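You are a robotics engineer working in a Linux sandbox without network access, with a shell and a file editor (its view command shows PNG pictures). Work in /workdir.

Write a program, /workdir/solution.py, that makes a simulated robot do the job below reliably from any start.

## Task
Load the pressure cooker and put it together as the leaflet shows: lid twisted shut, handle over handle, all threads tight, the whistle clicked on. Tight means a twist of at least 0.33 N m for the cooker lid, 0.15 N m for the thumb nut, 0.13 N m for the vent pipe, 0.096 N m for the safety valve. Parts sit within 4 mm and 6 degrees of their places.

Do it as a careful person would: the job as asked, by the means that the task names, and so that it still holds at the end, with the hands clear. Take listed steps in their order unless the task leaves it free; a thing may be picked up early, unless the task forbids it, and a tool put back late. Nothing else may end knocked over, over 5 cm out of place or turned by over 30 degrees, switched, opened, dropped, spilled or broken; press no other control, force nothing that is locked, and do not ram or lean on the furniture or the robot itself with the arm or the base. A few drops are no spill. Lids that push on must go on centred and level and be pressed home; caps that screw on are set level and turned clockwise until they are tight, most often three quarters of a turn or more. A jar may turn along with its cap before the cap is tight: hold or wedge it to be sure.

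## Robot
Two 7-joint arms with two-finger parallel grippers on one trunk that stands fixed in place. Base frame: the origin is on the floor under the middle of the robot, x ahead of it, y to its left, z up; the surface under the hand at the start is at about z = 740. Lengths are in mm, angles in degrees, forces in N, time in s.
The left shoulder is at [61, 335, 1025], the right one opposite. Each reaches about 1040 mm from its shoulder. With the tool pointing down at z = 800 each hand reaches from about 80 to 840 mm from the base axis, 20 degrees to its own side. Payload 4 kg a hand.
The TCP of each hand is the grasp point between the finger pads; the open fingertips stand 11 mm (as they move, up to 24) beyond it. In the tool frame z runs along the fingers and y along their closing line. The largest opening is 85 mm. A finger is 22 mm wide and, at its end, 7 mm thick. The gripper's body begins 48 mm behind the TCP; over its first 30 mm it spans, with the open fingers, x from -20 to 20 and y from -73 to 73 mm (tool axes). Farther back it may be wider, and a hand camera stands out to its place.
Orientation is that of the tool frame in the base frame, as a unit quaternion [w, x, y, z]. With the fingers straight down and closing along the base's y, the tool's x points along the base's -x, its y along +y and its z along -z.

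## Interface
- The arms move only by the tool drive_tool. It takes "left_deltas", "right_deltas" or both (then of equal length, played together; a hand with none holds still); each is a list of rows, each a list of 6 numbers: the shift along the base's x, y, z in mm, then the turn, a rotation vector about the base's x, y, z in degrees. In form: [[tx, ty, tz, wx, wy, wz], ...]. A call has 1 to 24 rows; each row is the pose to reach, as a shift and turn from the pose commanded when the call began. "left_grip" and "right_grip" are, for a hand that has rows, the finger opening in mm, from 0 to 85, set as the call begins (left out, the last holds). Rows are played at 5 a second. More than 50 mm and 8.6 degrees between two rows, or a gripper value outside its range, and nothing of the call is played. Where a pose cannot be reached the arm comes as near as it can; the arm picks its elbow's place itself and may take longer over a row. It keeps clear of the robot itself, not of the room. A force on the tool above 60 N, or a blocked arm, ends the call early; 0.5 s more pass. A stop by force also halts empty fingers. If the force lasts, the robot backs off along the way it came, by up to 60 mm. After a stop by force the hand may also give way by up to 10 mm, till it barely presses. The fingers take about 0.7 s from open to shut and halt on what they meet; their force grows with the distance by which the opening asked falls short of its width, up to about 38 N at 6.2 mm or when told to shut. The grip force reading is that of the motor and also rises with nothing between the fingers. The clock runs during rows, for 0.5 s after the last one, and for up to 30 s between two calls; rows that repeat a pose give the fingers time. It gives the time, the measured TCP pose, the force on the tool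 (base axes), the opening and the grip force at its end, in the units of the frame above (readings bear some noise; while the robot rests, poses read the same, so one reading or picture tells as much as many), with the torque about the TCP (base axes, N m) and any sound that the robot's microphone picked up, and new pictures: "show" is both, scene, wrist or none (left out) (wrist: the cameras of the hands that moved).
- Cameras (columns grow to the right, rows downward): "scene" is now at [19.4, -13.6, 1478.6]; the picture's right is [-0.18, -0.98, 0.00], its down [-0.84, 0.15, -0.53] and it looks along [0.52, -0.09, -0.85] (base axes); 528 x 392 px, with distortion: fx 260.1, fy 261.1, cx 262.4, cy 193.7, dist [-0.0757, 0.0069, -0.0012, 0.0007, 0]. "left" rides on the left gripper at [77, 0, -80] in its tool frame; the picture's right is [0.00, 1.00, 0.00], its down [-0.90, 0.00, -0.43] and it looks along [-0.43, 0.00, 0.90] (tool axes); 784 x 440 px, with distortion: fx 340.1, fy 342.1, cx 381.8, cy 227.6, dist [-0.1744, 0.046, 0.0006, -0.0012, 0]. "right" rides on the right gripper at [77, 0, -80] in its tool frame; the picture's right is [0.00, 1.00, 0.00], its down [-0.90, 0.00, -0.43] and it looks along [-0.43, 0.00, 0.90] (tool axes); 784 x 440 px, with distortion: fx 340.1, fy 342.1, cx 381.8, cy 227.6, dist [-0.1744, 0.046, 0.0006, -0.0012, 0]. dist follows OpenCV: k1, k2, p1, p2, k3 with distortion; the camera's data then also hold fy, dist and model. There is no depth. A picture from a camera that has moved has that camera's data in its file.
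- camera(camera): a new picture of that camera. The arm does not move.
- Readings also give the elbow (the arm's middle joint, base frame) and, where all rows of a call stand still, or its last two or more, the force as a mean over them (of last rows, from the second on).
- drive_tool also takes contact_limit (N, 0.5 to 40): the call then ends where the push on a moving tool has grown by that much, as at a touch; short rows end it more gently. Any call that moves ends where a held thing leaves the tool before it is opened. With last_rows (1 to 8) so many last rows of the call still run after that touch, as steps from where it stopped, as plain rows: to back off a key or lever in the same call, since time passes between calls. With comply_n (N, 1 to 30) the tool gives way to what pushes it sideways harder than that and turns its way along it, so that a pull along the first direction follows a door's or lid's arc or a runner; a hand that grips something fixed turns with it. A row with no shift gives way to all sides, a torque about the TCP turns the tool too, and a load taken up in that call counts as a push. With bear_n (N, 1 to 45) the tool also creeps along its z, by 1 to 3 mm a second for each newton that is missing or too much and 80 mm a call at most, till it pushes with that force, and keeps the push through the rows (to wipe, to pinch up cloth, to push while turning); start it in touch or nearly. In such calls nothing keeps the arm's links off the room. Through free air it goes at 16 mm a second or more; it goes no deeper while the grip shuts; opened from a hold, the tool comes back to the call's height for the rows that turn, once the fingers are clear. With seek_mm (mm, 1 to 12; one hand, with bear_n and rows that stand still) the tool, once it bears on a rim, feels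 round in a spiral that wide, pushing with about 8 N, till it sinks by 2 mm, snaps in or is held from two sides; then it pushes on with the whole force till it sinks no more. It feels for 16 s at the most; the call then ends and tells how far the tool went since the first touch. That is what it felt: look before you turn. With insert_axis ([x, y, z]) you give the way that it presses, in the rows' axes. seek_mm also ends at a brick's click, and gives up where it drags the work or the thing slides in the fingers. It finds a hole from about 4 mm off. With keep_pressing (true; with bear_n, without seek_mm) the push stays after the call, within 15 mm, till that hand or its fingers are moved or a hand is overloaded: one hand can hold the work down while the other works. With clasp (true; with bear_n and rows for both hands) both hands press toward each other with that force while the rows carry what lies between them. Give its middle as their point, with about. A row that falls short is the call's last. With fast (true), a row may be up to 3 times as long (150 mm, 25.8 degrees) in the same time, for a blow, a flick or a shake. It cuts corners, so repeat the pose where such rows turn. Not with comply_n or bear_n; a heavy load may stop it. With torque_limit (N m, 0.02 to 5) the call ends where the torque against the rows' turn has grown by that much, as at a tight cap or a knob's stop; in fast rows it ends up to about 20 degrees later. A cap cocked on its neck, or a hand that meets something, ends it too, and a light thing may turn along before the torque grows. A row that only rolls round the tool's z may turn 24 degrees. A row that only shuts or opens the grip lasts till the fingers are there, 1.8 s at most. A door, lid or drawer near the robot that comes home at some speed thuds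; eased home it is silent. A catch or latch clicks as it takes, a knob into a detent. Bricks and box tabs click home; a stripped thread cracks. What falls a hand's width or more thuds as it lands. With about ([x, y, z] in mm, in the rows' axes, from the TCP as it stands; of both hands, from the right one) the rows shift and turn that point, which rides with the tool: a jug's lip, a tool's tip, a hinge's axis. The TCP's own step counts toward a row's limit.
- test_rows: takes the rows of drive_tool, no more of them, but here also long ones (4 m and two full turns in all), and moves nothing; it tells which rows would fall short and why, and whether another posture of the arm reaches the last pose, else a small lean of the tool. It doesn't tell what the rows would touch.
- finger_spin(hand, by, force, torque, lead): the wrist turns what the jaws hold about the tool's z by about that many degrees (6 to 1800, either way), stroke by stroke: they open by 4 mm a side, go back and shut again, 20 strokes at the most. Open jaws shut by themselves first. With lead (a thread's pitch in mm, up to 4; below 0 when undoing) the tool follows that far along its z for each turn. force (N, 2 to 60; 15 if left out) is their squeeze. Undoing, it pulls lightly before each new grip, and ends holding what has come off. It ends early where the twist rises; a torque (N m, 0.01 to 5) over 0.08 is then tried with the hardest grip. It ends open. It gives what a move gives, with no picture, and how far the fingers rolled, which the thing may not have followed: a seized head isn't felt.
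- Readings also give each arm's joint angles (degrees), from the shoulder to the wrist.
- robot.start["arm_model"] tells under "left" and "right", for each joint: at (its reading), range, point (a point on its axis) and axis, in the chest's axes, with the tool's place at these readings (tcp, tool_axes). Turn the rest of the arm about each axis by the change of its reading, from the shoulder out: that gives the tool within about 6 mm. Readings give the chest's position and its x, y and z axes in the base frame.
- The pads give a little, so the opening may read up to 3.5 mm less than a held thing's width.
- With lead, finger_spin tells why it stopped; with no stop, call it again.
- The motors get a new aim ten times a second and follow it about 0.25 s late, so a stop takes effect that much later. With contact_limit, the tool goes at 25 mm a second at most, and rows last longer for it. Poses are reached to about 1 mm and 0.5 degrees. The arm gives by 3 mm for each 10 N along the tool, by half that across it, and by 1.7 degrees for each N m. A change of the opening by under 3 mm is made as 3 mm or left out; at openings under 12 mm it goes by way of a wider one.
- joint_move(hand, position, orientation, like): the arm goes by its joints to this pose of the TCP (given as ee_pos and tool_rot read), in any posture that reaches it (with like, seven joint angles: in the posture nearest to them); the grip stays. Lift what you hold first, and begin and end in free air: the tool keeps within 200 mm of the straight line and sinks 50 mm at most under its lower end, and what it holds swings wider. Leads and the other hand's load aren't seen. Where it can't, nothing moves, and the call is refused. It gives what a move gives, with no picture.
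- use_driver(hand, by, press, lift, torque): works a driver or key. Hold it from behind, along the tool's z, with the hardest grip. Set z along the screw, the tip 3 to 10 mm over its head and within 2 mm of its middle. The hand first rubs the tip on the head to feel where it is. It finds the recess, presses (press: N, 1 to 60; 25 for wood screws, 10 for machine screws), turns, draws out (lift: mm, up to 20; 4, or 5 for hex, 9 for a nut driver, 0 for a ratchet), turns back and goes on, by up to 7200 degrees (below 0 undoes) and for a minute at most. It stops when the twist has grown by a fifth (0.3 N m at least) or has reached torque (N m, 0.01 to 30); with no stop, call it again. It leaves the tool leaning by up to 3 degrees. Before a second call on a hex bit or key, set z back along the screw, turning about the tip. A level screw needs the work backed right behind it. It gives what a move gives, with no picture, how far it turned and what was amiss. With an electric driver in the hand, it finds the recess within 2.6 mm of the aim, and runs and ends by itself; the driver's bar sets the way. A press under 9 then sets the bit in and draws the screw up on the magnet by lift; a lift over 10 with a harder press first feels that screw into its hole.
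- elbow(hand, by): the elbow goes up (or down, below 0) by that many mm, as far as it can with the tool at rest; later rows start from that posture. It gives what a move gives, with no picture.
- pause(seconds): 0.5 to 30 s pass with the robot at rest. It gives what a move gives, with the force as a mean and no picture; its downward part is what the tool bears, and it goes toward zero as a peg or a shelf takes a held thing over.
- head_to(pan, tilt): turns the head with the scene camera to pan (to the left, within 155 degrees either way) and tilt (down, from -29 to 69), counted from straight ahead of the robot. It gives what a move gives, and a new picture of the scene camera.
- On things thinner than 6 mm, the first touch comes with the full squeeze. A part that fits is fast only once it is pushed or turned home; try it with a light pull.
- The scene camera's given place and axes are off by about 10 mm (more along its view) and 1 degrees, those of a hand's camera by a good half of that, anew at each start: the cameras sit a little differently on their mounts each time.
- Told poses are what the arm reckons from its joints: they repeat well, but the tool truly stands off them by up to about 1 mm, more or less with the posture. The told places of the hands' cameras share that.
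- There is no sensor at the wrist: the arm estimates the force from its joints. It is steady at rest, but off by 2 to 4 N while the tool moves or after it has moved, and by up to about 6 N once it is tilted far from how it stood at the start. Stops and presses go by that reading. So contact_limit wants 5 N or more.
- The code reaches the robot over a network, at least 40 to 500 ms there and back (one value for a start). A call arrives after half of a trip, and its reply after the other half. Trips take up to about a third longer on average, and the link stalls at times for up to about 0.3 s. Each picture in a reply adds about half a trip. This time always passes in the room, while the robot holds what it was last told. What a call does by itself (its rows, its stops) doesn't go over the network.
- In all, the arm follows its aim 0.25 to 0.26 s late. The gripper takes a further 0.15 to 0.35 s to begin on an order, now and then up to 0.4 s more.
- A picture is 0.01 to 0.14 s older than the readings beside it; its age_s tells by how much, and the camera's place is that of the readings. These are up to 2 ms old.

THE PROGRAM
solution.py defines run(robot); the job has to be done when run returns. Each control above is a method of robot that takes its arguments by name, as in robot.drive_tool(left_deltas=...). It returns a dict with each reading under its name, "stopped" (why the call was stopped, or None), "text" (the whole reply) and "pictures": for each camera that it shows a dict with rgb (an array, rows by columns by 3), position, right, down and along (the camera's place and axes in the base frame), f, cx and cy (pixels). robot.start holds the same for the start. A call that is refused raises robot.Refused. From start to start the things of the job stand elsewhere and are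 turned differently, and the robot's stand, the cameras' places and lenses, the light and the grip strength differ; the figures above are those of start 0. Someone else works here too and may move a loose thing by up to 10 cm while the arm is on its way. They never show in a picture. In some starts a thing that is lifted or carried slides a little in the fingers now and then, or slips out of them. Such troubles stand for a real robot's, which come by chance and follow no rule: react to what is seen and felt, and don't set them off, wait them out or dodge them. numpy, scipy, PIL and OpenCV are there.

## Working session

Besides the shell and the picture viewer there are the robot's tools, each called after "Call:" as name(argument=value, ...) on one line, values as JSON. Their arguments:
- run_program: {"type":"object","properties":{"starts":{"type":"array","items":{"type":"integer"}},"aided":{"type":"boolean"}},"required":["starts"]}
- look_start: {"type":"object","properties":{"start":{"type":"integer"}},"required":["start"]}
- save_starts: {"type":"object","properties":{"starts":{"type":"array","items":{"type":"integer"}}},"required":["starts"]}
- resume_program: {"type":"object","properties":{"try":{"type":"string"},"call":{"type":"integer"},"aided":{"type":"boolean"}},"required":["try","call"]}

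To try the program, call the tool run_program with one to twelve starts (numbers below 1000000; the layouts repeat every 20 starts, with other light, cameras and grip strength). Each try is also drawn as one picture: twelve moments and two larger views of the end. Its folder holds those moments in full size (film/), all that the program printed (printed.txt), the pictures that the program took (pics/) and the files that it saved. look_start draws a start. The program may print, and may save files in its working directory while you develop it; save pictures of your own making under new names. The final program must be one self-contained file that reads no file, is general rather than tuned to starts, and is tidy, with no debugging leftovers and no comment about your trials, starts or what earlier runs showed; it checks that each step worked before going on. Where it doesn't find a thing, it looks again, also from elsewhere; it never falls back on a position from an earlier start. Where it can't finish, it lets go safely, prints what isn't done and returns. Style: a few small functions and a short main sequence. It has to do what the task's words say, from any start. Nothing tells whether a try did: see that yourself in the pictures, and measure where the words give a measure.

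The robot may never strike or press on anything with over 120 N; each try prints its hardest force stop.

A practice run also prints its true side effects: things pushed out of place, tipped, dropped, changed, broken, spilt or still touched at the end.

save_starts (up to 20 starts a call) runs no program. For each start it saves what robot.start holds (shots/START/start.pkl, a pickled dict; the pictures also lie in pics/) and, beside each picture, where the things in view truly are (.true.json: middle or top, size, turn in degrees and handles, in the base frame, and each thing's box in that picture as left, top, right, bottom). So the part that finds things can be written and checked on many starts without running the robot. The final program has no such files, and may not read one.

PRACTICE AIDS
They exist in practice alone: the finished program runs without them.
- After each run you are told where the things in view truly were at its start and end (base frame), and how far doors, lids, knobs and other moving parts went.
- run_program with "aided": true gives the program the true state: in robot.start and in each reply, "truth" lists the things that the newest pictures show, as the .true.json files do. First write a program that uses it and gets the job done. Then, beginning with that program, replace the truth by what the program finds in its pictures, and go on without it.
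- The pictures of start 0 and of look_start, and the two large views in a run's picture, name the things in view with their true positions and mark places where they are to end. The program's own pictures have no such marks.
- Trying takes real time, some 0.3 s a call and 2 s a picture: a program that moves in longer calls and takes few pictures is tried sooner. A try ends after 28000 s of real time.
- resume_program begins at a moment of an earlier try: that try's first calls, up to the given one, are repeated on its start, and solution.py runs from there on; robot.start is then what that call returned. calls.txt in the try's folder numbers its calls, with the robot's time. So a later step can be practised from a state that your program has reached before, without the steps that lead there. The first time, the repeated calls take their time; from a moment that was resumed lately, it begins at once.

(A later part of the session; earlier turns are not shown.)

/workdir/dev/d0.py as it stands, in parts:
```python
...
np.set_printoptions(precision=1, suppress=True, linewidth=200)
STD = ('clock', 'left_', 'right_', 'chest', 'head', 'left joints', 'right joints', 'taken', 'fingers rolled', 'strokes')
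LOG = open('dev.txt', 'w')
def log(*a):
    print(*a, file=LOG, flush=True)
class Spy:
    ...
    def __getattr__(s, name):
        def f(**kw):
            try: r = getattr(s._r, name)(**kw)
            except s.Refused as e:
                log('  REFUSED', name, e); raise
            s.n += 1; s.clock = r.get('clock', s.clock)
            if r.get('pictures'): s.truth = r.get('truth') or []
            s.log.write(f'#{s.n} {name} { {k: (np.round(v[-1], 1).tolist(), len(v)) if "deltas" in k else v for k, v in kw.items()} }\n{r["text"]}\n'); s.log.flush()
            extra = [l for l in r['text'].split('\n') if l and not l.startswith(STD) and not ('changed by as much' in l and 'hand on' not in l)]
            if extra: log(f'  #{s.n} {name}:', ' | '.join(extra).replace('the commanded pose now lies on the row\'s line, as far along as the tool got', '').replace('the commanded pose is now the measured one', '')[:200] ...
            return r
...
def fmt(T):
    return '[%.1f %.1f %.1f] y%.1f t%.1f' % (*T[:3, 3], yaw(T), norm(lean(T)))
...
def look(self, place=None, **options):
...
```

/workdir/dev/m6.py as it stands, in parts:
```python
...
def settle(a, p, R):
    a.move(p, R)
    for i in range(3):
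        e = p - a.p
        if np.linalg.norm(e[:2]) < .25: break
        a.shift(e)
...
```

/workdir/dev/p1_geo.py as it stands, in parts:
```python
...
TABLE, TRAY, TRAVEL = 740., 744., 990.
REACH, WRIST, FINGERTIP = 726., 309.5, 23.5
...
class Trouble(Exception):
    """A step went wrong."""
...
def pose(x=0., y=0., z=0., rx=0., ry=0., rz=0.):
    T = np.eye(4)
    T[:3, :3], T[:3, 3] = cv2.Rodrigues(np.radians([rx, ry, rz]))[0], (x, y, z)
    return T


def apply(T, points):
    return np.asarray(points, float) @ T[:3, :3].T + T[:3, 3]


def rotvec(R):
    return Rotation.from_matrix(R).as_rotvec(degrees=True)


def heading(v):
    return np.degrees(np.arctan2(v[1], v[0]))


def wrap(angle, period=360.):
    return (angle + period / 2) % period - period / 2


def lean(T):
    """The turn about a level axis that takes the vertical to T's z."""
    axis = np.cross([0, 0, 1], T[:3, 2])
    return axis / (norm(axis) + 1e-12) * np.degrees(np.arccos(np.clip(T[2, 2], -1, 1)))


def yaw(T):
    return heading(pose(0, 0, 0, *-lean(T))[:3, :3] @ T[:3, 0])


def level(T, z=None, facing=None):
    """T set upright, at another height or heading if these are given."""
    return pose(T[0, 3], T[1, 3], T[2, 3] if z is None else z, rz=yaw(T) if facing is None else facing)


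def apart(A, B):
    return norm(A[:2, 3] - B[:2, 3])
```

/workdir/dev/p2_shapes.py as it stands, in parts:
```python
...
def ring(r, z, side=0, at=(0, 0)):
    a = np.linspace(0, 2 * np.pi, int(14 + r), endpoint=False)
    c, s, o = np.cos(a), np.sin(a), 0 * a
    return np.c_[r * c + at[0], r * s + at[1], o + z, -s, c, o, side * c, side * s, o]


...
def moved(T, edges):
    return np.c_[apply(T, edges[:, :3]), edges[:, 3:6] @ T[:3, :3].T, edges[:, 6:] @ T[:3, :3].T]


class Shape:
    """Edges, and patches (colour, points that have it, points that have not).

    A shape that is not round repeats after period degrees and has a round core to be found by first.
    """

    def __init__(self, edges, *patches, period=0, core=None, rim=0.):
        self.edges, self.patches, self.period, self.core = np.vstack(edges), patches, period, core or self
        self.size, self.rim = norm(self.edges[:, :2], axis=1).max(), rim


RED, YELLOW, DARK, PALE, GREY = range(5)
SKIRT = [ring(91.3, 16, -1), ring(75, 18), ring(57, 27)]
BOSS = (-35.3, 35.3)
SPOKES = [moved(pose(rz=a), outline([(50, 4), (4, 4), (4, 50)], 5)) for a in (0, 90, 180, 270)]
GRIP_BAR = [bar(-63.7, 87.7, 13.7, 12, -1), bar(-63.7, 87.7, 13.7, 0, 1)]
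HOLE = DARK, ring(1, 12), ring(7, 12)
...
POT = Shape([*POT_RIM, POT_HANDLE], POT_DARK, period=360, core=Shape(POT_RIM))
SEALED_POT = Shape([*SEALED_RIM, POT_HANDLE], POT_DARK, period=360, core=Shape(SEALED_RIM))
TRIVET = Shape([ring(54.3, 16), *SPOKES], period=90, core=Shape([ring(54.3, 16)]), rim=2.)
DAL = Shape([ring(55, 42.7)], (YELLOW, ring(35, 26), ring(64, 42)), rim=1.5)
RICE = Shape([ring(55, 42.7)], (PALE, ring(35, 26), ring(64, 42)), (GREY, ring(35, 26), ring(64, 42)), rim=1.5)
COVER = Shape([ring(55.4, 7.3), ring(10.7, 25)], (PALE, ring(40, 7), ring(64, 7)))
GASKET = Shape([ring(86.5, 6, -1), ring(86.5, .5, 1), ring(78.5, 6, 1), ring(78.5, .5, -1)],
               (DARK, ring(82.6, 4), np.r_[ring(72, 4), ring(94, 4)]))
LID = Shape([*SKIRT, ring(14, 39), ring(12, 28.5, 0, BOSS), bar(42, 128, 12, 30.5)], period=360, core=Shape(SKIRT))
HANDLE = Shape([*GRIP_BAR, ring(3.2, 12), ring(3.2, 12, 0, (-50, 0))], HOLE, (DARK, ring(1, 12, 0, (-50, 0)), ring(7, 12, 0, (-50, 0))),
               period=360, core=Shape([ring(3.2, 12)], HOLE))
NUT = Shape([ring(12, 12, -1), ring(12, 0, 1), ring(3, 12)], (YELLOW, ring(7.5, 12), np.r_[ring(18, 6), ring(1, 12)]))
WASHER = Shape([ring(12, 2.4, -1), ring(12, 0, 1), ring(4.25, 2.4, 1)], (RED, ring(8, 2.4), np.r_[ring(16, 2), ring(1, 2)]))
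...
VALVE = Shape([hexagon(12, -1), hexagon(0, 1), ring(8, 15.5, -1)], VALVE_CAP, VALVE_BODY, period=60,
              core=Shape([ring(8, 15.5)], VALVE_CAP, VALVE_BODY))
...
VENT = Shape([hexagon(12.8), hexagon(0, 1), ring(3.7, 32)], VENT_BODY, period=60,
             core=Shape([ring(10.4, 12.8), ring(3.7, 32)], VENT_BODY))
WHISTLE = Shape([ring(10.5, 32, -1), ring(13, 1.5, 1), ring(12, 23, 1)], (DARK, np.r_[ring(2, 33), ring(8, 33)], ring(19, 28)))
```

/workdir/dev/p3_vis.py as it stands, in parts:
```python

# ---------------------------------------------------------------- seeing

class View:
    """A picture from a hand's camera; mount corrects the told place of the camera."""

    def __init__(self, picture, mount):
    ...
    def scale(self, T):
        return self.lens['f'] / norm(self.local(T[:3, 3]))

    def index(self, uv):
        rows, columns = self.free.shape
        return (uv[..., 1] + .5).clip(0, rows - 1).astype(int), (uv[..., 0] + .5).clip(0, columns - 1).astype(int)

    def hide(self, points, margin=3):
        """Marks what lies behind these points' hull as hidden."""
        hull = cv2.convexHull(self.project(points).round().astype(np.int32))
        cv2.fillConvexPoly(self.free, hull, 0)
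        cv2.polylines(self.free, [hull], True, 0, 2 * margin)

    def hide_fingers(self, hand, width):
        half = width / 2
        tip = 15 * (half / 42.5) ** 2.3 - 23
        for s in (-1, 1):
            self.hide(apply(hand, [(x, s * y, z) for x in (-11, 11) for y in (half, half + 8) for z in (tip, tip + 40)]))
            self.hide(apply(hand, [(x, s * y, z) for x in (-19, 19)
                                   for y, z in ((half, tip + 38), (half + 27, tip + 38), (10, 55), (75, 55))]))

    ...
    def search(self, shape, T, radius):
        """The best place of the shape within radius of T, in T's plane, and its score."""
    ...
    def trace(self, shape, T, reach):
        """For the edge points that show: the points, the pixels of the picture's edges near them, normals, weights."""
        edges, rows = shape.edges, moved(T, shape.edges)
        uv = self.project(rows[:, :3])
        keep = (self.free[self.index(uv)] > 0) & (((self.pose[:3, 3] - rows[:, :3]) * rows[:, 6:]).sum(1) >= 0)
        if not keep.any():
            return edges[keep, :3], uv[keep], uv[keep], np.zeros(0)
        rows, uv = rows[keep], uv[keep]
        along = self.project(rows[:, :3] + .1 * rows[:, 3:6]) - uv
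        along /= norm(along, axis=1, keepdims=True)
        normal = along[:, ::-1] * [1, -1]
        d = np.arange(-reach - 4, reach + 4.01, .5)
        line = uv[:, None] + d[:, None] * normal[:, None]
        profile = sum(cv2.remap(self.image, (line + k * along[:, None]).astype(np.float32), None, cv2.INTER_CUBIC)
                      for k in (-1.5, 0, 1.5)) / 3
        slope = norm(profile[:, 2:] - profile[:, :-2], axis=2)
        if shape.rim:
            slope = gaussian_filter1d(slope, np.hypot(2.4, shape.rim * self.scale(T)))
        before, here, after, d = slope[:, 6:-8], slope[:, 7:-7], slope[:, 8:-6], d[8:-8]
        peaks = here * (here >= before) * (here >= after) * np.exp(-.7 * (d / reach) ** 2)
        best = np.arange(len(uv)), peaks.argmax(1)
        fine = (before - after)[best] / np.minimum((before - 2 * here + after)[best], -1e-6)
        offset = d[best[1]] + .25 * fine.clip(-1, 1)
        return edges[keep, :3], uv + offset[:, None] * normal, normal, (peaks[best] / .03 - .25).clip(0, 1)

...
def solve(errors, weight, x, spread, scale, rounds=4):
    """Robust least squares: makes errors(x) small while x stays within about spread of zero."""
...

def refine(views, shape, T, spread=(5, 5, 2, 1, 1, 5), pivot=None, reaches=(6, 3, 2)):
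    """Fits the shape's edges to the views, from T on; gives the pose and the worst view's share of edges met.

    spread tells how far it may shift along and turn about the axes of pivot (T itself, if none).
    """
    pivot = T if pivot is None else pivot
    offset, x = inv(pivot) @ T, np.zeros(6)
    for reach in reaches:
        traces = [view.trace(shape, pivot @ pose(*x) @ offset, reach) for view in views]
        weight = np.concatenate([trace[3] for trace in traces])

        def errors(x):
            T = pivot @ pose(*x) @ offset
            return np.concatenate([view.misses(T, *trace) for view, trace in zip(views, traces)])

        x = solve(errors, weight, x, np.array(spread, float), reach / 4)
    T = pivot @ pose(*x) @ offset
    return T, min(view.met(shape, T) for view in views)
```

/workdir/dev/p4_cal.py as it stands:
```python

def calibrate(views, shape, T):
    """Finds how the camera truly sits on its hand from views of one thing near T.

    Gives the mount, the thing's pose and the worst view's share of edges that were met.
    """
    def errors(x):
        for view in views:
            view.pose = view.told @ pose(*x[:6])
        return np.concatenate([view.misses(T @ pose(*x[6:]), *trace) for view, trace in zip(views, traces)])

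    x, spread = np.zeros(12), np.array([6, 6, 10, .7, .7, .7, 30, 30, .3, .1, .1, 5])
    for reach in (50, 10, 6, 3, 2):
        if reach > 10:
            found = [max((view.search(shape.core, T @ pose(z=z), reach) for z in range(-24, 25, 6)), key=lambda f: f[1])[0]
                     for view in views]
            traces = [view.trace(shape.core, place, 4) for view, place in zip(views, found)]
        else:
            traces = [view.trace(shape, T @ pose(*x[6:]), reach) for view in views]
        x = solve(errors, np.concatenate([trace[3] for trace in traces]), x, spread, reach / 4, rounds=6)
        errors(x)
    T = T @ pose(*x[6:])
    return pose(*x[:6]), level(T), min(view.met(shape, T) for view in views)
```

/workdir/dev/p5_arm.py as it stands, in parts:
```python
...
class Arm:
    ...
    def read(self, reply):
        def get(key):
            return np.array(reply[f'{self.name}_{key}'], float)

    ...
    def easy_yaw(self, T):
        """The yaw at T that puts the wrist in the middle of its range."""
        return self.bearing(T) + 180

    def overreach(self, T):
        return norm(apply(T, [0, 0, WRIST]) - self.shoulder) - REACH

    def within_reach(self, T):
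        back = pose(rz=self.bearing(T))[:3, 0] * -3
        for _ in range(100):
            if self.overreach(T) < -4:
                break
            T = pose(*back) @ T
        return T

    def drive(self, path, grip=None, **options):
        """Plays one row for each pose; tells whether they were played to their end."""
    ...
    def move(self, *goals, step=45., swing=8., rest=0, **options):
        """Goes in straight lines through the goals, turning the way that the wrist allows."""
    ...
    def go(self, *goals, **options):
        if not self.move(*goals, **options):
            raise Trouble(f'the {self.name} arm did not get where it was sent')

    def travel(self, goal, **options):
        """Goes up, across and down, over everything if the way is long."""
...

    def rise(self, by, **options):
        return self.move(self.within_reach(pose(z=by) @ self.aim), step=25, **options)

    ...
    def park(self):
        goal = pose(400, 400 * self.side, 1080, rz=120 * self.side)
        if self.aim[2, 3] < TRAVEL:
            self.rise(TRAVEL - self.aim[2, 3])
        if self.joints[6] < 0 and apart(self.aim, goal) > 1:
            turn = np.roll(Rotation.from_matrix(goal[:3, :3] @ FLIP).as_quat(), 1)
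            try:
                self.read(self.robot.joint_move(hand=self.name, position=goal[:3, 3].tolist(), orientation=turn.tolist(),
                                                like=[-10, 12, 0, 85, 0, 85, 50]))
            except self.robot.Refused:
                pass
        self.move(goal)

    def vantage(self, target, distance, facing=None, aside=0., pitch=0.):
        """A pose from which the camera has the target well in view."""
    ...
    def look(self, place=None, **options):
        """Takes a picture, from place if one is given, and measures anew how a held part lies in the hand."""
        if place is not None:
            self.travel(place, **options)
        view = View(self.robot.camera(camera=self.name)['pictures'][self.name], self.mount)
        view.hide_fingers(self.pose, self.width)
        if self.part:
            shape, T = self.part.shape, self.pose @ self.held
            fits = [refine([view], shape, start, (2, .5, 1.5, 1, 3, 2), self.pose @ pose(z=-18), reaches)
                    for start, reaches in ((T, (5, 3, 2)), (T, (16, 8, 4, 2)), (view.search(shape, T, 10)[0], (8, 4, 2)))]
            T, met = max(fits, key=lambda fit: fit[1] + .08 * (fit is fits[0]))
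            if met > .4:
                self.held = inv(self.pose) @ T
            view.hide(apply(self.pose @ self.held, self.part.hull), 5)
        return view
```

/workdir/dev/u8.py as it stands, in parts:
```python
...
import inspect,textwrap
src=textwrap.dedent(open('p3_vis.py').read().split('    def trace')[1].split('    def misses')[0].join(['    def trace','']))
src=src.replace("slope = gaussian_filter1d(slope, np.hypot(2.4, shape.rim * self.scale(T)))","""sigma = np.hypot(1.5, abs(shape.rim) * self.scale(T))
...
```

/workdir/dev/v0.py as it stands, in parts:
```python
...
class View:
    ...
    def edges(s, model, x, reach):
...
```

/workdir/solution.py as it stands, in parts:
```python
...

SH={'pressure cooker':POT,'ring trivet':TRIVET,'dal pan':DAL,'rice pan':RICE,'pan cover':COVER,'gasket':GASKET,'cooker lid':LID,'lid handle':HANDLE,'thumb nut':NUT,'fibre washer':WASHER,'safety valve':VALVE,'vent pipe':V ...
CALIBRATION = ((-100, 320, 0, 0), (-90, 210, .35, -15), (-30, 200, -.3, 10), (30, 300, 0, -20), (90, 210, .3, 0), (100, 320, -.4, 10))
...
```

```bash
cd /workdir/dev; cp p2_shapes.py p2_old.py; cp p3_vis.py p3_old.py; python3 - <<'E'
s=open('p2_shapes.py').read()
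i=s.index('class Shape'); j=s.index('RED, YELLOW')
s=s[:i]+'''class Shape:
    """Edges, thin bright rims, and patches (colour, points that have it, points that have not).

    A shape that is not round repeats after period degrees and has a round core to be found by first.
    """

    def __init__(self, edges, *patches, rims=(), period=0, core=None):
        self.edges, self.patches, self.period, self.core = np.vstack([*rims, *edges]), patches, period, core or self
        self.is_rim = np.arange(len(self.edges)) < sum(map(len, rims))
        r, angle = norm(self.edges[:, :2], axis=1), heading(self.edges.T)
        self.size, self.top = r.max(), self.edges[:, 2].max()
        pieces = [r < 92, r > 92] if r.min() < 76 else [abs(wrap(angle - a)) < 13 for a in range(0, 360, 20)]
        self.hulls = [np.r_[p, p * [1, 1, 0]] for p in (self.edges[piece, :3] for piece in pieces) if len(p)]


'''+s[j:]
s=s.replace("TRIVET = Shape([ring(54.3, 16), *SPOKES], period=90, core=Shape([ring(54.3, 16)]), rim=2.)","TRIVET = Shape(SPOKES, rims=[ring(53.7, 17)], period=90, core=Shape([ring(53.7, 17)]))")
s=s.replace("DAL = Shape([ring(55, 42.7)], (YELLOW, ring(35, 26), ring(64, 42)), rim=1.5)","DAL = Shape([], (YELLOW, ring(35, 26), ring(64, 42)), rims=[ring(54.7, 43.3)])")
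s=s.replace("RICE = Shape([ring(55, 42.7)], (PALE, ring(35, 26), ring(64, 42)), (GREY, ring(35, 26), ring(64, 42)), rim=1.5)","RICE = Shape([], (PALE, ring(35, 26), ring(64, 42)), (GREY, ring(35, 26), ring(64, 42)), rims=[ring(54.7, 43)])")
s=s.replace("HANDLE = Shape([*GRIP_BAR","HANDLED_LID = Shape([*SKIRT, ring(14, 39), ring(12, 28.5, 0, BOSS), *(moved(HANDLE_SEAT, edges) for edges in GRIP_BAR)],\n                    period=360, core=Shape(SKIRT))\nHANDLE = Shape([*GRIP_BAR")
s=s.replace("BOSS = (-35.3, 35.3)\n","BOSS = (-35.3, 35.3)\nHANDLE_SEAT = pose(104, 0, 30.5)\n")
open('p2_shapes.py','w').write(s)
s=open('p3_vis.py').read()
s=s.replace('''        if shape.rim:
            slope = gaussian_filter1d(slope, np.hypot(2.4, shape.rim * self.scale(T)))
''','''        sigma = 1.6 * np.hypot(1, self.scale(T))
        ridge = -3 * sigma * gaussian_filter1d(profile[:, 1:-1].min(2), sigma, order=2)
        slope = np.where(shape.is_rim[keep, None], ridge, slope)
''')
s=s.replace('''    def hide_fingers(''','''    def hide_shape(self, shape, T, margin=3):
        for hull in shape.hulls:
            self.hide(apply(T, hull), margin)

    def hide_fingers(''')
s=s.replace('''    offset, x = inv(pivot) @ T, np.zeros(6)
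    for reach in reaches:
        traces = [view.trace(shape, pivot @ pose(*x) @ offset, reach) for view in views]
''','''    offset, x = inv(pivot) @ T, np.zeros(6)
    spread = np.array(spread, float) * [1, 1, 1, 1, 1, 1 if shape.period else 1e-3]
    for reach in reaches:
        traces = [view.trace(shape, T, reach) for view, T in zip(views, seen or [pivot @ pose(*x) @ offset] * len(views))]
        seen = None
''')
s=s.replace("x = solve(errors, weight, x, np.array(spread, float), reach / 4)","x = solve(errors, weight, x, spread, reach / 4)")
s=s.replace("def refine(views, shape, T, spread=(5, 5, 2, 1, 1, 5), pivot=None, reaches=(6, 3, 2)):","def refine(views, shape, T, spread=FLAT, pivot=None, reaches=(6, 3, 2), seen=None):")
s=s.replace("    spread tells how far it may shift along and turn about the axes of pivot (T itself, if none).\n","    spread tells how far it may shift along and turn about the axes of pivot (T itself, if none);\n    seen holds the pose that each view suggests by itself.\n")
s=s.replace("# ---------------------------------------------------------------- seeing\n","# ---------------------------------------------------------------- seeing\n\nFLAT, FREE = (5, 5, .02, .02, .02, 5), (5, 5, 5, 3, 3, 5)\n\n")
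open('p3_vis.py','w').write(s)
s=open('p4_cal.py').read()
s=s.replace("x, spread, reach / 4, rounds=6)","x, spread * np.r_[np.ones(11), reach < 50] + 1e-3, reach / 4, rounds=6)")
open('p4_cal.py','w').write(s)
s=open('p5_arm.py').read()
s=s.replace("view.hide(apply(self.pose @ self.held, self.part.hull), 5)","view.hide_shape(shape, self.pose @ self.held, 5)")
s=s.replace("refine([view], shape, start, (2, .5, 1.5, 1, 3, 2), self.pose @ pose(z=-18), reaches)","refine([view], shape, start, spread, self.pose @ pose(z=-18), reaches)")
s=s.replace("            fits = [refine","            spread = (2, .5, 1.5, 1, 3, 2) if shape.size > 20 else (2, .2, .05, .05, .1, 2)\n            fits = [refine")
s=s.replace("if self.joints[6] < 0 and apart(self.aim, goal) > 1:","if (self.joints[6] < 0 or abs(self.joints[2]) > 45) and apart(self.aim, goal) > 1:")
s=s.replace('''    def rise(self''','''    def settle(self, goal):
        """Goes to the goal and takes out what the arm falls short by."""
        self.travel(goal)
        for _ in range(2):
            if norm((goal - self.pose)[:3, 3]) > .25:
                self.go(pose(*(goal - self.pose)[:3, 3]) @ self.aim)

    def rise(self''')
open('p5_arm.py','w').write(s)
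E
cat > p6_find.py <<'E'


# ---------------------------------------------------------------- finding and picking

class Part:
    """A thing of the job: its look, its grips (hand poses in its own frame) and where it was last seen."""

    def __init__(self, name, shape, opening, width, grips, floor=TRAY):
        self.name, self.shape, self.opening, self.width, self.grips, self.floor = name, shape, opening, width, grips, floor
        self.pose, self.tried = None, []


def around(step, y, z, first=0):
    return [pose(rz=a) @ pose(0, y, z) for a in range(first, first + 360, step)]


def spot(view, part, near, radius, others=()):
    """The part's pose within radius of near, if the view shows it there."""
    for other in others:
        if other is not part and other.pose is not None:
            view.hide_shape(other.shape, other.pose)
    T, score = view.search(part.shape, level(near, facing=0), radius)
    T, met = refine([view], part.shape, T)
    return T if score > .45 and met > .5 else None


def lookouts(arm, pot):
    """Places from which the arm's side of the table is seen."""
    for x, y, z, facing in ((0, 190, 1120, 90), (0, 400, 1050, 90), (60, 230, 1080, 180), (-40, 0, 1100, 90), (-120, 300, 1080, 180)):
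        yield arm.within_reach(pose(pot.pose[0, 3] + x, pot.pose[1, 3] + y * arm.side, z, rz=facing * arm.side))


def survey(arm, parts, things):
    """Looks over the table until all of the parts have been seen."""
    for place in lookouts(arm, things[0]):
        if all(part.pose is not None for part in parts):
            break
        view = arm.look(place, grip=85)
        for part in parts:
            if part.pose is None:
                part.pose = spot(view, part, level(place, part.floor) @ pose(60), 340, things)


def close_look(arm, part, aside=-.3):
    top = part.pose @ pose(z=part.shape.top)
    return arm.look(arm.vantage(top, 170 + min(1.5 * part.shape.size, 120), aside=aside), grip=85)


def locate(arm, part, things):
    """Finds the part where it was last seen, or near there, or anywhere; gives the view that shows it."""
    for _ in range(4):
        survey(arm, [part], things)
        if part.pose is not None:
            view = close_look(arm, part)
            T = spot(view, part, part.pose, 15, things)
            part.pose = spot(view, part, part.pose, 140, things) if T is None else T
            if T is not None:
                return view
    raise Trouble(f'the {part.name} is not to be seen')


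def clash(hand, opening, points):
    """How deep the hand, with a margin round it, reaches into things that stand up to these points."""
    x, y, z = apply(inv(hand), points).T
    boxes = (-11, 11, opening / 2 + 8, -FINGERTIP), (-19, 19, opening / 2 + 27, 15), (-40, 40, 75, 45), (-100, 65, 45, 75)
    return max(0, *(np.min([x - x0, x1 - x, half - abs(y), z - low], 0).max() + 8 for x0, x1, half, low in boxes))


def choose_grip(arm, part, things):
    """The grip that is easy on the wrist, clear of other things and has not failed yet."""
    def cost(grip):
        hand = level(part.pose @ grip)
        return (abs(wrap(yaw(hand) - arm.easy_yaw(hand))) + 30 * clash(hand, part.opening, points) + 20 * max(0, arm.overreach(hand))
                + sum(150 for facing in part.tried if abs(wrap(yaw(hand) - facing)) < 40))

    points = np.vstack([[[0, 0, 0]], *(apply(t.pose, t.shape.edges[:, :3]) for t in things if t is not part and t.pose is not None)])
    return min(part.grips, key=cost)


def measure(views, part):
    """Fixes the part's pose from two views; a level part is taken to stand on the nearest known surface."""
    seen = [part.pose, views[1].search(part.shape, part.pose, 10)[0]]
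    spread = FREE if part.shape.size > 20 else (5, 5, 5, .1, .1, 5)
    T, met = refine(views, part.shape, part.pose, spread, reaches=(6, 6, 3, 2), seen=seen)
    floor = min(TABLE, TRAY, part.floor, key=lambda z: abs(z - T[2, 3]) - 2 * (z == part.floor))
    if norm(lean(T)) < 2.5 and abs(T[2, 3] - floor) < 3:
        T, met = refine(views, part.shape, level(T, floor))
    if met < .4:
        raise Trouble(f'the {part.name} is not where it was')
    part.pose = T


def pick(arm, part, things):
    view = locate(arm, part, things)
    grip = choose_grip(arm, part, things)
    above = level(part.pose @ grip, part.pose[2, 3] + part.shape.top + 55 + part.shape.size / 2)
    measure([view, arm.look(arm.within_reach(above), grip=part.opening)], part)
    goal = level(part.pose @ grip)
    arm.settle(arm.within_reach(pose(z=part.shape.top + 4 - (grip[2, 3] - FINGERTIP)) @ goal))
    if not arm.move(goal, step=4, contact_limit=6):
        if arm.pose[2, 3] > goal[2, 3] + 4:
            part.tried.append(yaw(goal))
            raise Trouble(f'the fingers met something at the {part.name}')
        arm.rise(1)
    if abs(arm.grip(0) - part.width) > 2.5:
        part.tried.append(yaw(goal))
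        arm.grip(part.opening)
        raise Trouble(f'the {part.name} was not gripped')
    arm.part, arm.held = part, inv(level(goal, arm.pose[2, 3])) @ part.pose
    arm.rise(40)


def put_back(arm):
    """Sets what the hand holds down where it came from."""
    part = arm.part
    goal = level(part.pose @ inv(arm.held))
    arm.travel(arm.within_reach(pose(z=30) @ goal))
    arm.move(pose(z=-12) @ goal, step=3, contact_limit=5)
    arm.grip(part.opening)
    arm.rise(60)
E
cat > p7_job.py <<'E'


# ---------------------------------------------------------------- the steps

def track(views, base):
    T, met = refine(views, base.shape, base.pose, reaches=(10, 5, 3, 2))
    if met < .4:
        raise Trouble(f'the {base.name} is not where it was')
    base.pose = T


def carry(arm, seat, facing=None):
    """The hand's pose that has the held part at seat; a round part is turned so that the hand has this yaw."""
    return (seat if facing is None else level(seat, facing=facing + yaw(arm.held))) @ inv(arm.held)


def align(arm, base, place, shifts):
    """Looks at the base from each shift of the hand's pose place(), fixing both it and the held part."""
    views = []
    for shift in shifts:
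        goal = place()
        views.append(arm.look(arm.within_reach(pose(*level(goal)[:3, :3] @ shift) @ goal)))
        track(views, base)


def inspect(arm, part, base, seat, spread=FREE):
    """Checks that the part sits at seat on the base, and gives where it does."""
    view = arm.look(arm.vantage(base.pose @ pose(*seat[:2, 3], base.shape.top), 230), grip=85)
    track([view], base)
    start = view.search(part.shape, base.pose @ seat, 6)[0]
    T, met = refine([view], part.shape, start, spread)
    found = inv(base.pose) @ T
    if met < .4 or norm((found - seat)[:3, 3]) > 4 or norm(lean(found)) > 6:
        part.pose = T if met > .4 else None
        raise Trouble(f'the {part.name} does not sit right')
    return found


def load(arm, pan, pot, height, tilt):
    """Lowers a pan into the pot, leaning the hand so that its body clears the wall."""
    def leaning(angle):
        return seat() @ pose(0, 51) @ pose(rx=-angle) @ pose(0, -51)

    def seat():
        return level(pot.pose @ pot.stack, pot.pose[2, 3] + height, facing)

    facing = arm.easy_yaw(pot.pose)
    align(arm, pot, lambda: carry(arm, level(seat(), 880), facing), [(40, 30, 30), (0, 0, 0)])
    held = inv(arm.held @ pose(rz=-yaw(arm.held)))
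    arm.go(level(seat(), 900 - held[2, 3]) @ held, step=20, contact_limit=8)
    arm.go(pose(z=8) @ leaning(tilt) @ held, step=10, swing=3, contact_limit=8)
    arm.settle(pose(z=8) @ leaning(tilt) @ held)
    if not arm.lower(14, force=5):
        raise Trouble(f'the {pan.name} met nothing to stand on')
    arm.part = None
    arm.move(pose(*3 * seat()[:3, 1]) @ arm.aim, rest=2, grip=13)
    if pan.shape is DAL:
        for k in (.33, .67, 1):
            rim = apply(leaning(tilt * (1 - k)), [0, -55.5, 42])
            arm.move(pose(*rim, rz=facing) @ pose(rx=-tilt - k * 12) @ pose(0, 6.5, 16), step=4, swing=2, contact_limit=8)
    arm.move(arm.aim @ pose(z=30), step=15)
    arm.move(level(seat(), 960), step=30)
    pot.stack = level(inspect(arm, pan, pot, pose(z=height)), 0, 0)


def lay(arm, part, pot, height):
    """Lays the cover or the gasket down level."""
    offset = pot.stack if part.shape is COVER else np.eye(4)
    facing = arm.easy_yaw(pot.pose)

    def place(z=880):
        return carry(arm, level(pot.pose @ offset, z), facing)

    align(arm, pot, place, [(40, 30, 30), (0, 0, 0)])
    arm.settle(place(pot.pose[2, 3] + height + 10))
    if not arm.lower(16, force=5):
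        raise Trouble(f'the {part.name} met nothing to lie on')
    arm.grip(part.width + 10)
    arm.rise(80)
    if part.shape is GASKET:
        pot.shape = SEALED_POT
    inspect(arm, part, pot, pose(z=height))


def set_lid(arm, lid, pot):
    seat = pose(z=117.5, rz=46)
    align(arm, pot, lambda: carry(arm, pot.pose @ seat), [(40, -135, 35), (0, 0, 25)])
    arm.settle(pose(z=17) @ carry(arm, pot.pose @ seat))
    arm.lower(22, step=2.5)
    lid.pose = arm.pose @ arm.held
    if lid.pose[2, 3] > pot.pose[2, 3] + seat[2, 3] + 2.5:
        raise Trouble('the lid does not go down')
    arm.grip(lid.opening)
    arm.rise(50)
    lid.pose = level(lid.pose, pot.pose[2, 3] + seat[2, 3])


def twist(arm, lid, pot):
    """Turns the lid shut by its bracket, bearing down so that the pot stays."""
    grip = pose(79, 0, 44, rz=180)
    track([arm.look(arm.vantage(lid.pose @ pose(z=30), 250, yaw(lid.pose) + 225), grip=40)], lid)
    arm.travel(pose(z=40) @ lid.pose @ grip)
    arm.go(lid.pose @ grip, step=5, contact_limit=8)
    arm.grip(0)
    angle = wrap(yaw(lid.pose) - yaw(pot.pose)) + 2
    arm.drive([lid.pose @ pose(rz=-a) @ grip for a in np.r_[0, 0, np.linspace(0, angle, 16)]], bear_n=20)
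    lid.pose = level(arm.pose @ inv(grip), pot.pose[2, 3] + 116.7)
    log('twist', arm.force, arm.torque.round(2).tolist(), arm.torque[2] + np.cross((arm.pose - lid.pose)[:3, 3], arm.force)[2] / 1000)
    arm.grip(40)
    arm.rise(50)
    track([arm.look(arm.vantage(lid.pose @ pose(z=30), 250, yaw(lid.pose) + 270), grip=85)], lid)


def slip_on(arm, lid, seat, stud, facing, entered):
    """Lowers the held part over a stud of this height, feeling for it; entered is the most that may then be left."""
    def place():
        T = lid.pose @ seat
        hand = pose(rz=yaw(T) + facing)
        return pose(*T[:3, 3] - apply(hand, arm.held[:3, 3])) @ hand

    align(arm, lid, place, [(0, 0, stud + 30), (0, 0, stud + 3)])
    for miss in ((0, 0), (.8, 0), (-.8, 0), (0, .7), (0, -.7), (1.6, 0), (-1.6, 0)):
        arm.settle(place() @ pose(*miss, stud + 2))
        arm.lower(stud + 5, step=1.5)
        gap = (arm.pose - place())[2, 3]
        log('  slip', miss, 'gap %.1f' % gap, arm.force, (inv(place()) @ arm.pose)[:3, 3])
        if gap < entered:
            return
        arm.rise(3)
    raise Trouble(f'the {arm.part.name} does not go onto its stud')


def mount_handle(arm, handle, lid):
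    slip_on(arm, lid, HANDLE_SEAT, 22, 180 * round(yaw(arm.held) / 180), 5)
    arm.grip(42)
    arm.rise(50)
    inspect(arm, handle, lid, HANDLE_SEAT)
    lid.shape = HANDLED_LID


def side_on(arm, lid):
    return 90 * np.sign(wrap(arm.easy_yaw(lid.pose) - yaw(lid.pose)))


def drop_washer(arm, washer, lid, seat):
    slip_on(arm, lid, seat, 12.5, side_on(arm, lid), 4)
    arm.grip(33)
    arm.rise(40)
    inspect(arm, washer, lid, seat, FLAT)


def screw(arm, part, lid, seat, torque):
    def spin(**how):
        reply = arm.read(arm.robot.finger_spin(hand=arm.name, lead=1.25, **how))
        log('  spin', how, reply['fingers rolled'], reply['stopped'], fmt(arm.pose), arm.joints)
        return reply['stopped'] or ''

    slip_on(arm, lid, seat, 10, side_on(arm, lid), 8.8)
    arm.part = None
    for _ in range(4):
        why = spin(by=1800, force=10, torque=.06)
        if why:
            break
    tight = 'torque' in why and any('torque' in spin(by=12, force=60, torque=torque) for _ in range(6))
    arm.grip(38)
    arm.park()
    inspect(arm, part, lid, seat, FLAT)
    if not tight:
        raise Trouble(f'the {part.name} is not tight')


def click_on(arm, whistle, lid):
    seat = pose(z=57.3)
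    arm.heard = ''
    slip_on(arm, lid, seat, 18, side_on(arm, lid), 12)
    for _ in range(8):
        if 'snap' not in arm.heard and arm.force[2] < 17:
            arm.move(pose(z=-2) @ arm.aim)
            log('  push', fmt(arm.pose), arm.force)
    arm.grip(38)
    arm.rise(40)
    if 'snap' not in arm.heard:
        arm.grip(0)
        arm.lower(40)
        for _ in range(10):
            if 'snap' not in arm.heard and arm.force[2] < 48:
                arm.move(pose(z=-2) @ arm.aim)
                log('  press', fmt(arm.pose), arm.force)
        arm.rise(40)
    inspect(arm, whistle, lid, seat, FLAT)
    if 'snap' not in arm.heard:
        raise Trouble('the whistle has not clicked')


def fit(arm, part, things, step, base, *details):
    """Picks the part and does its step, trying anew after trouble."""
    for attempt in range(4):
        try:
            if attempt:
                locate(arm, base, [])
            pick(arm, part, things)
            step(arm, part, base, *details)
            things.remove(part)
            return
        except Trouble as trouble:
            print(trouble)
            arm.rise(40)
            if arm.part:
                put_back(arm)
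    raise Trouble(f'the {part.name} is not in place')


CALIBRATION = (-100, 320, 0, 0), (-90, 210, .35, -15), (-30, 200, -.3, 10), (30, 300, 0, -20), (90, 210, .3, 0), (100, 320, -.4, 10)


def get_bearings(arm, pot):
    """Finds the pot with the head's camera and calibrates the hand's camera on it."""
    for tilt in (55, 48, 62):
        view = View(arm.robot.head_to(pan=0, tilt=tilt)['pictures']['scene'], np.eye(4))
        T = view.search(POT, pose(500, 0, TABLE), 300)[0]
        top = T @ pose(z=125)
        views = [arm.look(arm.vantage(top, distance, arm.easy_yaw(top) + arm.side * turn, aside, pitch), grip=85)
                 for turn, distance, aside, pitch in CALIBRATION]
        mount, T, met = calibrate(views, POT, T)
        if met > .65:
            arm.mount, pot.pose = mount, level(T, TABLE)
            return
        arm.park()
    raise Trouble('the pot is not to be seen')


def run(robot):
    left, right = Arm(robot, 'left'), Arm(robot, 'right')
    pot = Part('pot', POT, 30, 12, around(15, -81, 141.5), TABLE)
    pot.stack = np.eye(4)
    trivet = Part('trivet', TRIVET, 20, 3.6, around(90, -53.5, 30, 45))
    dal = Part('dal pan', DAL, 20, 4.3, around(15, -53.5, 54))
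    rice = Part('rice pan', RICE, 20, 4.3, around(15, -53.5, 54))
    cover = Part('cover', COVER, 40, 21.6, around(15, 0, 36))
    gasket = Part('gasket', GASKET, 24, 8.8, around(90, -82.6, 24, 45), 752)
    lid = Part('lid', LID, 44, 29.5, [pose(z=52, rz=225)])
    handle = Part('handle', HANDLE, 45, 28.1, [pose(12, 0, 25.5, rz=a) for a in (0, 180)], 752)
    nuts = [Part('thumb nut', NUT, 38, 24.8, around(15, 0, 26.3)) for _ in range(2)]
    washers = [Part('washer', WASHER, 38, 24.8, around(180, 0, 22, 90), 752) for _ in range(2)]
    valve = Part('safety valve', VALVE, 38, 20, around(60, 0, 26.3))
    vent = Part('vent pipe', VENT, 38, 20, around(60, 0, 26.3))
    whistle = Part('whistle', WHISTLE, 38, 26.8, around(15, 0, 31))
    lefts, rights = [cover, lid, *washers, *nuts, valve, handle], [dal, gasket, rice, trivet, whistle, vent]
    things = [pot, *lefts, *rights]
    try:
        left.park()
        right.park()
        get_bearings(left, pot)
        survey(left, lefts, things)
        left.park()
        get_bearings(right, pot)
        survey(right, rights, things)
        fit(right, trivet, things, load, pot, 4, 21)
        fit(right, dal, things, load, pot, 16, 13)
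        fit(right, rice, things, load, pot, 54, 2)
        right.park()
        fit(left, cover, things, lay, pot, 92)
        left.park()
        fit(right, gasket, things, lay, pot, 125)
        right.park()
        fit(left, lid, things, set_lid, pot)
        twist(left, lid, pot)
        fit(left, handle, things, mount_handle, lid)
        fit(left, nuts[0], things, screw, lid, pose(54, 0, 43), .2)
        fit(left, nuts[1], things, screw, lid, pose(104, 0, 43), .2)
        fit(left, washers[0], things, drop_washer, lid, pose(0, 0, 39))
        fit(left, washers[1], things, drop_washer, lid, pose(*BOSS, 28.5))
        fit(left, valve, things, screw, lid, pose(*BOSS, 31.5), .14)
        left.park()
        fit(right, vent, things, screw, lid, pose(0, 0, 42), .18)
        fit(right, whistle, things, click_on, lid)
    except Trouble as trouble:
        print('Not done:', trouble)
    left.park()
    right.park()
E
cat >> d0.py <<'E'
E
cat > d2.py <<'E'

TN = {'pot': 'pressure cooker', 'trivet': 'ring trivet', 'cover': 'pan cover', 'lid': 'cooker lid', 'handle': 'lid handle', 'washer': 'fibre washer', 'whistle': 'whistle weight'}
_versus = versus
def versus(robot, name, T, period=0): return _versus(robot, TN.get(name, name), T, period)
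G = {}
def wrapf(name, after):
    f = globals()[name]
    def g(*a, **k):
        try: r = f(*a, **k)
        except Trouble as e:
            log(f'  !{name} #{G["r"].n}:', e); raise
        after(r, *a, **k); return r
    globals()[name] = g
def vs(part): return versus(G['r'], part.name, part.pose, part.shape.period) if part.pose is not None else None
wrapf('measure', lambda r, views, part: log('  measure', [v.n for v in views], vs(part), 'met', [round(v.met(part.shape, part.pose), 2) for v in views]))
wrapf('track', lambda r, views, base: log('  track', [v.n for v in views], vs(base), 'met', [round(v.met(base.shape, base.pose), 2) for v in views]))
wrapf('inspect', lambda r, arm, part, base, seat, *a: log('  inspect', fmt(inv(seat) @ r), '|', versus(G['r'], part.name, base.pose @ r, part.shape.period)))
wrapf('get_bearings', lambda r, arm, pot: log('cal', arm.name, arm.mount[:3, 3], rotvec(arm.mount[:3, :3]).round(2).tolist(), vs(pot)))
wrapf('pick', lambda r, arm, part, things: log('  picked #%d' % G['r'].n, 'w', arm.width, 'held', fmt(arm.held), 'yaw %.0f j7 %.0f' % (yaw(arm.pose), arm.joints[6])))
_fit = fit
def fit(arm, part, *a):
    log(f'== {part.name} #{G["r"].n} t{G["r"].clock:.0f}'); _fit(arm, part, *a)
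_spot = spot
def spot(view, part, near, radius, others=()):
    T = _spot(view, part, near, radius, others)
    if T is None or 20 < radius < 300: log('  spot', view.n, part.name, radius, None if T is None else versus(G['r'], part.name, T))
    return T
_lower = Arm.lower
def lower(self, *a, **k):
    r = _lower(self, *a, **k); log('  lower #%d' % G['r'].n, r, fmt(self.pose @ self.held), self.force); return r
Arm.lower = lower
_run = run
def run(robot):
    G['r'] = Spy(robot); _run(G['r']); log('clock', G['r'].clock)
E
sed -i 's/if extra: log(f/if extra and not ("contact" in extra[0] or "push" in extra[0] or name == "finger_spin"): log(f/' d0.py
./mk.sh p1_geo.py p2_shapes.py p3_vis.py p4_cal.py p5_arm.py p6_find.py p7_job.py d0.py d2.py; python3 -c "
exec(open('/workdir/solution.py').read()); print([ (len(s.hulls)) for s in (POT,LID,GASKET,HANDLE,TRIVET,DAL,NUT,HANDLED_LID)])"; grep -h stopped ../runs/010_start0/log.txt | sort | uniq -c | sort -rn | head -5 | cut -c1-250
```

```text
[2, 2, 18, 1, 1, 1, 1, 2]
      2 stopped in row 9 (left hand): the force on the tool changed by as much as was asked; the commanded pose now lies on the row's line, as far along as the tool got
      2 stopped in row 7 (right hand): the force on the tool changed by as much as was asked; the commanded pose now lies on the row's line, as far along as the tool got
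      1 stopped in row 6 (right hand): the force on the tool changed by as much as was asked; the commanded pose now lies on the row's line, as far along as the tool got
```

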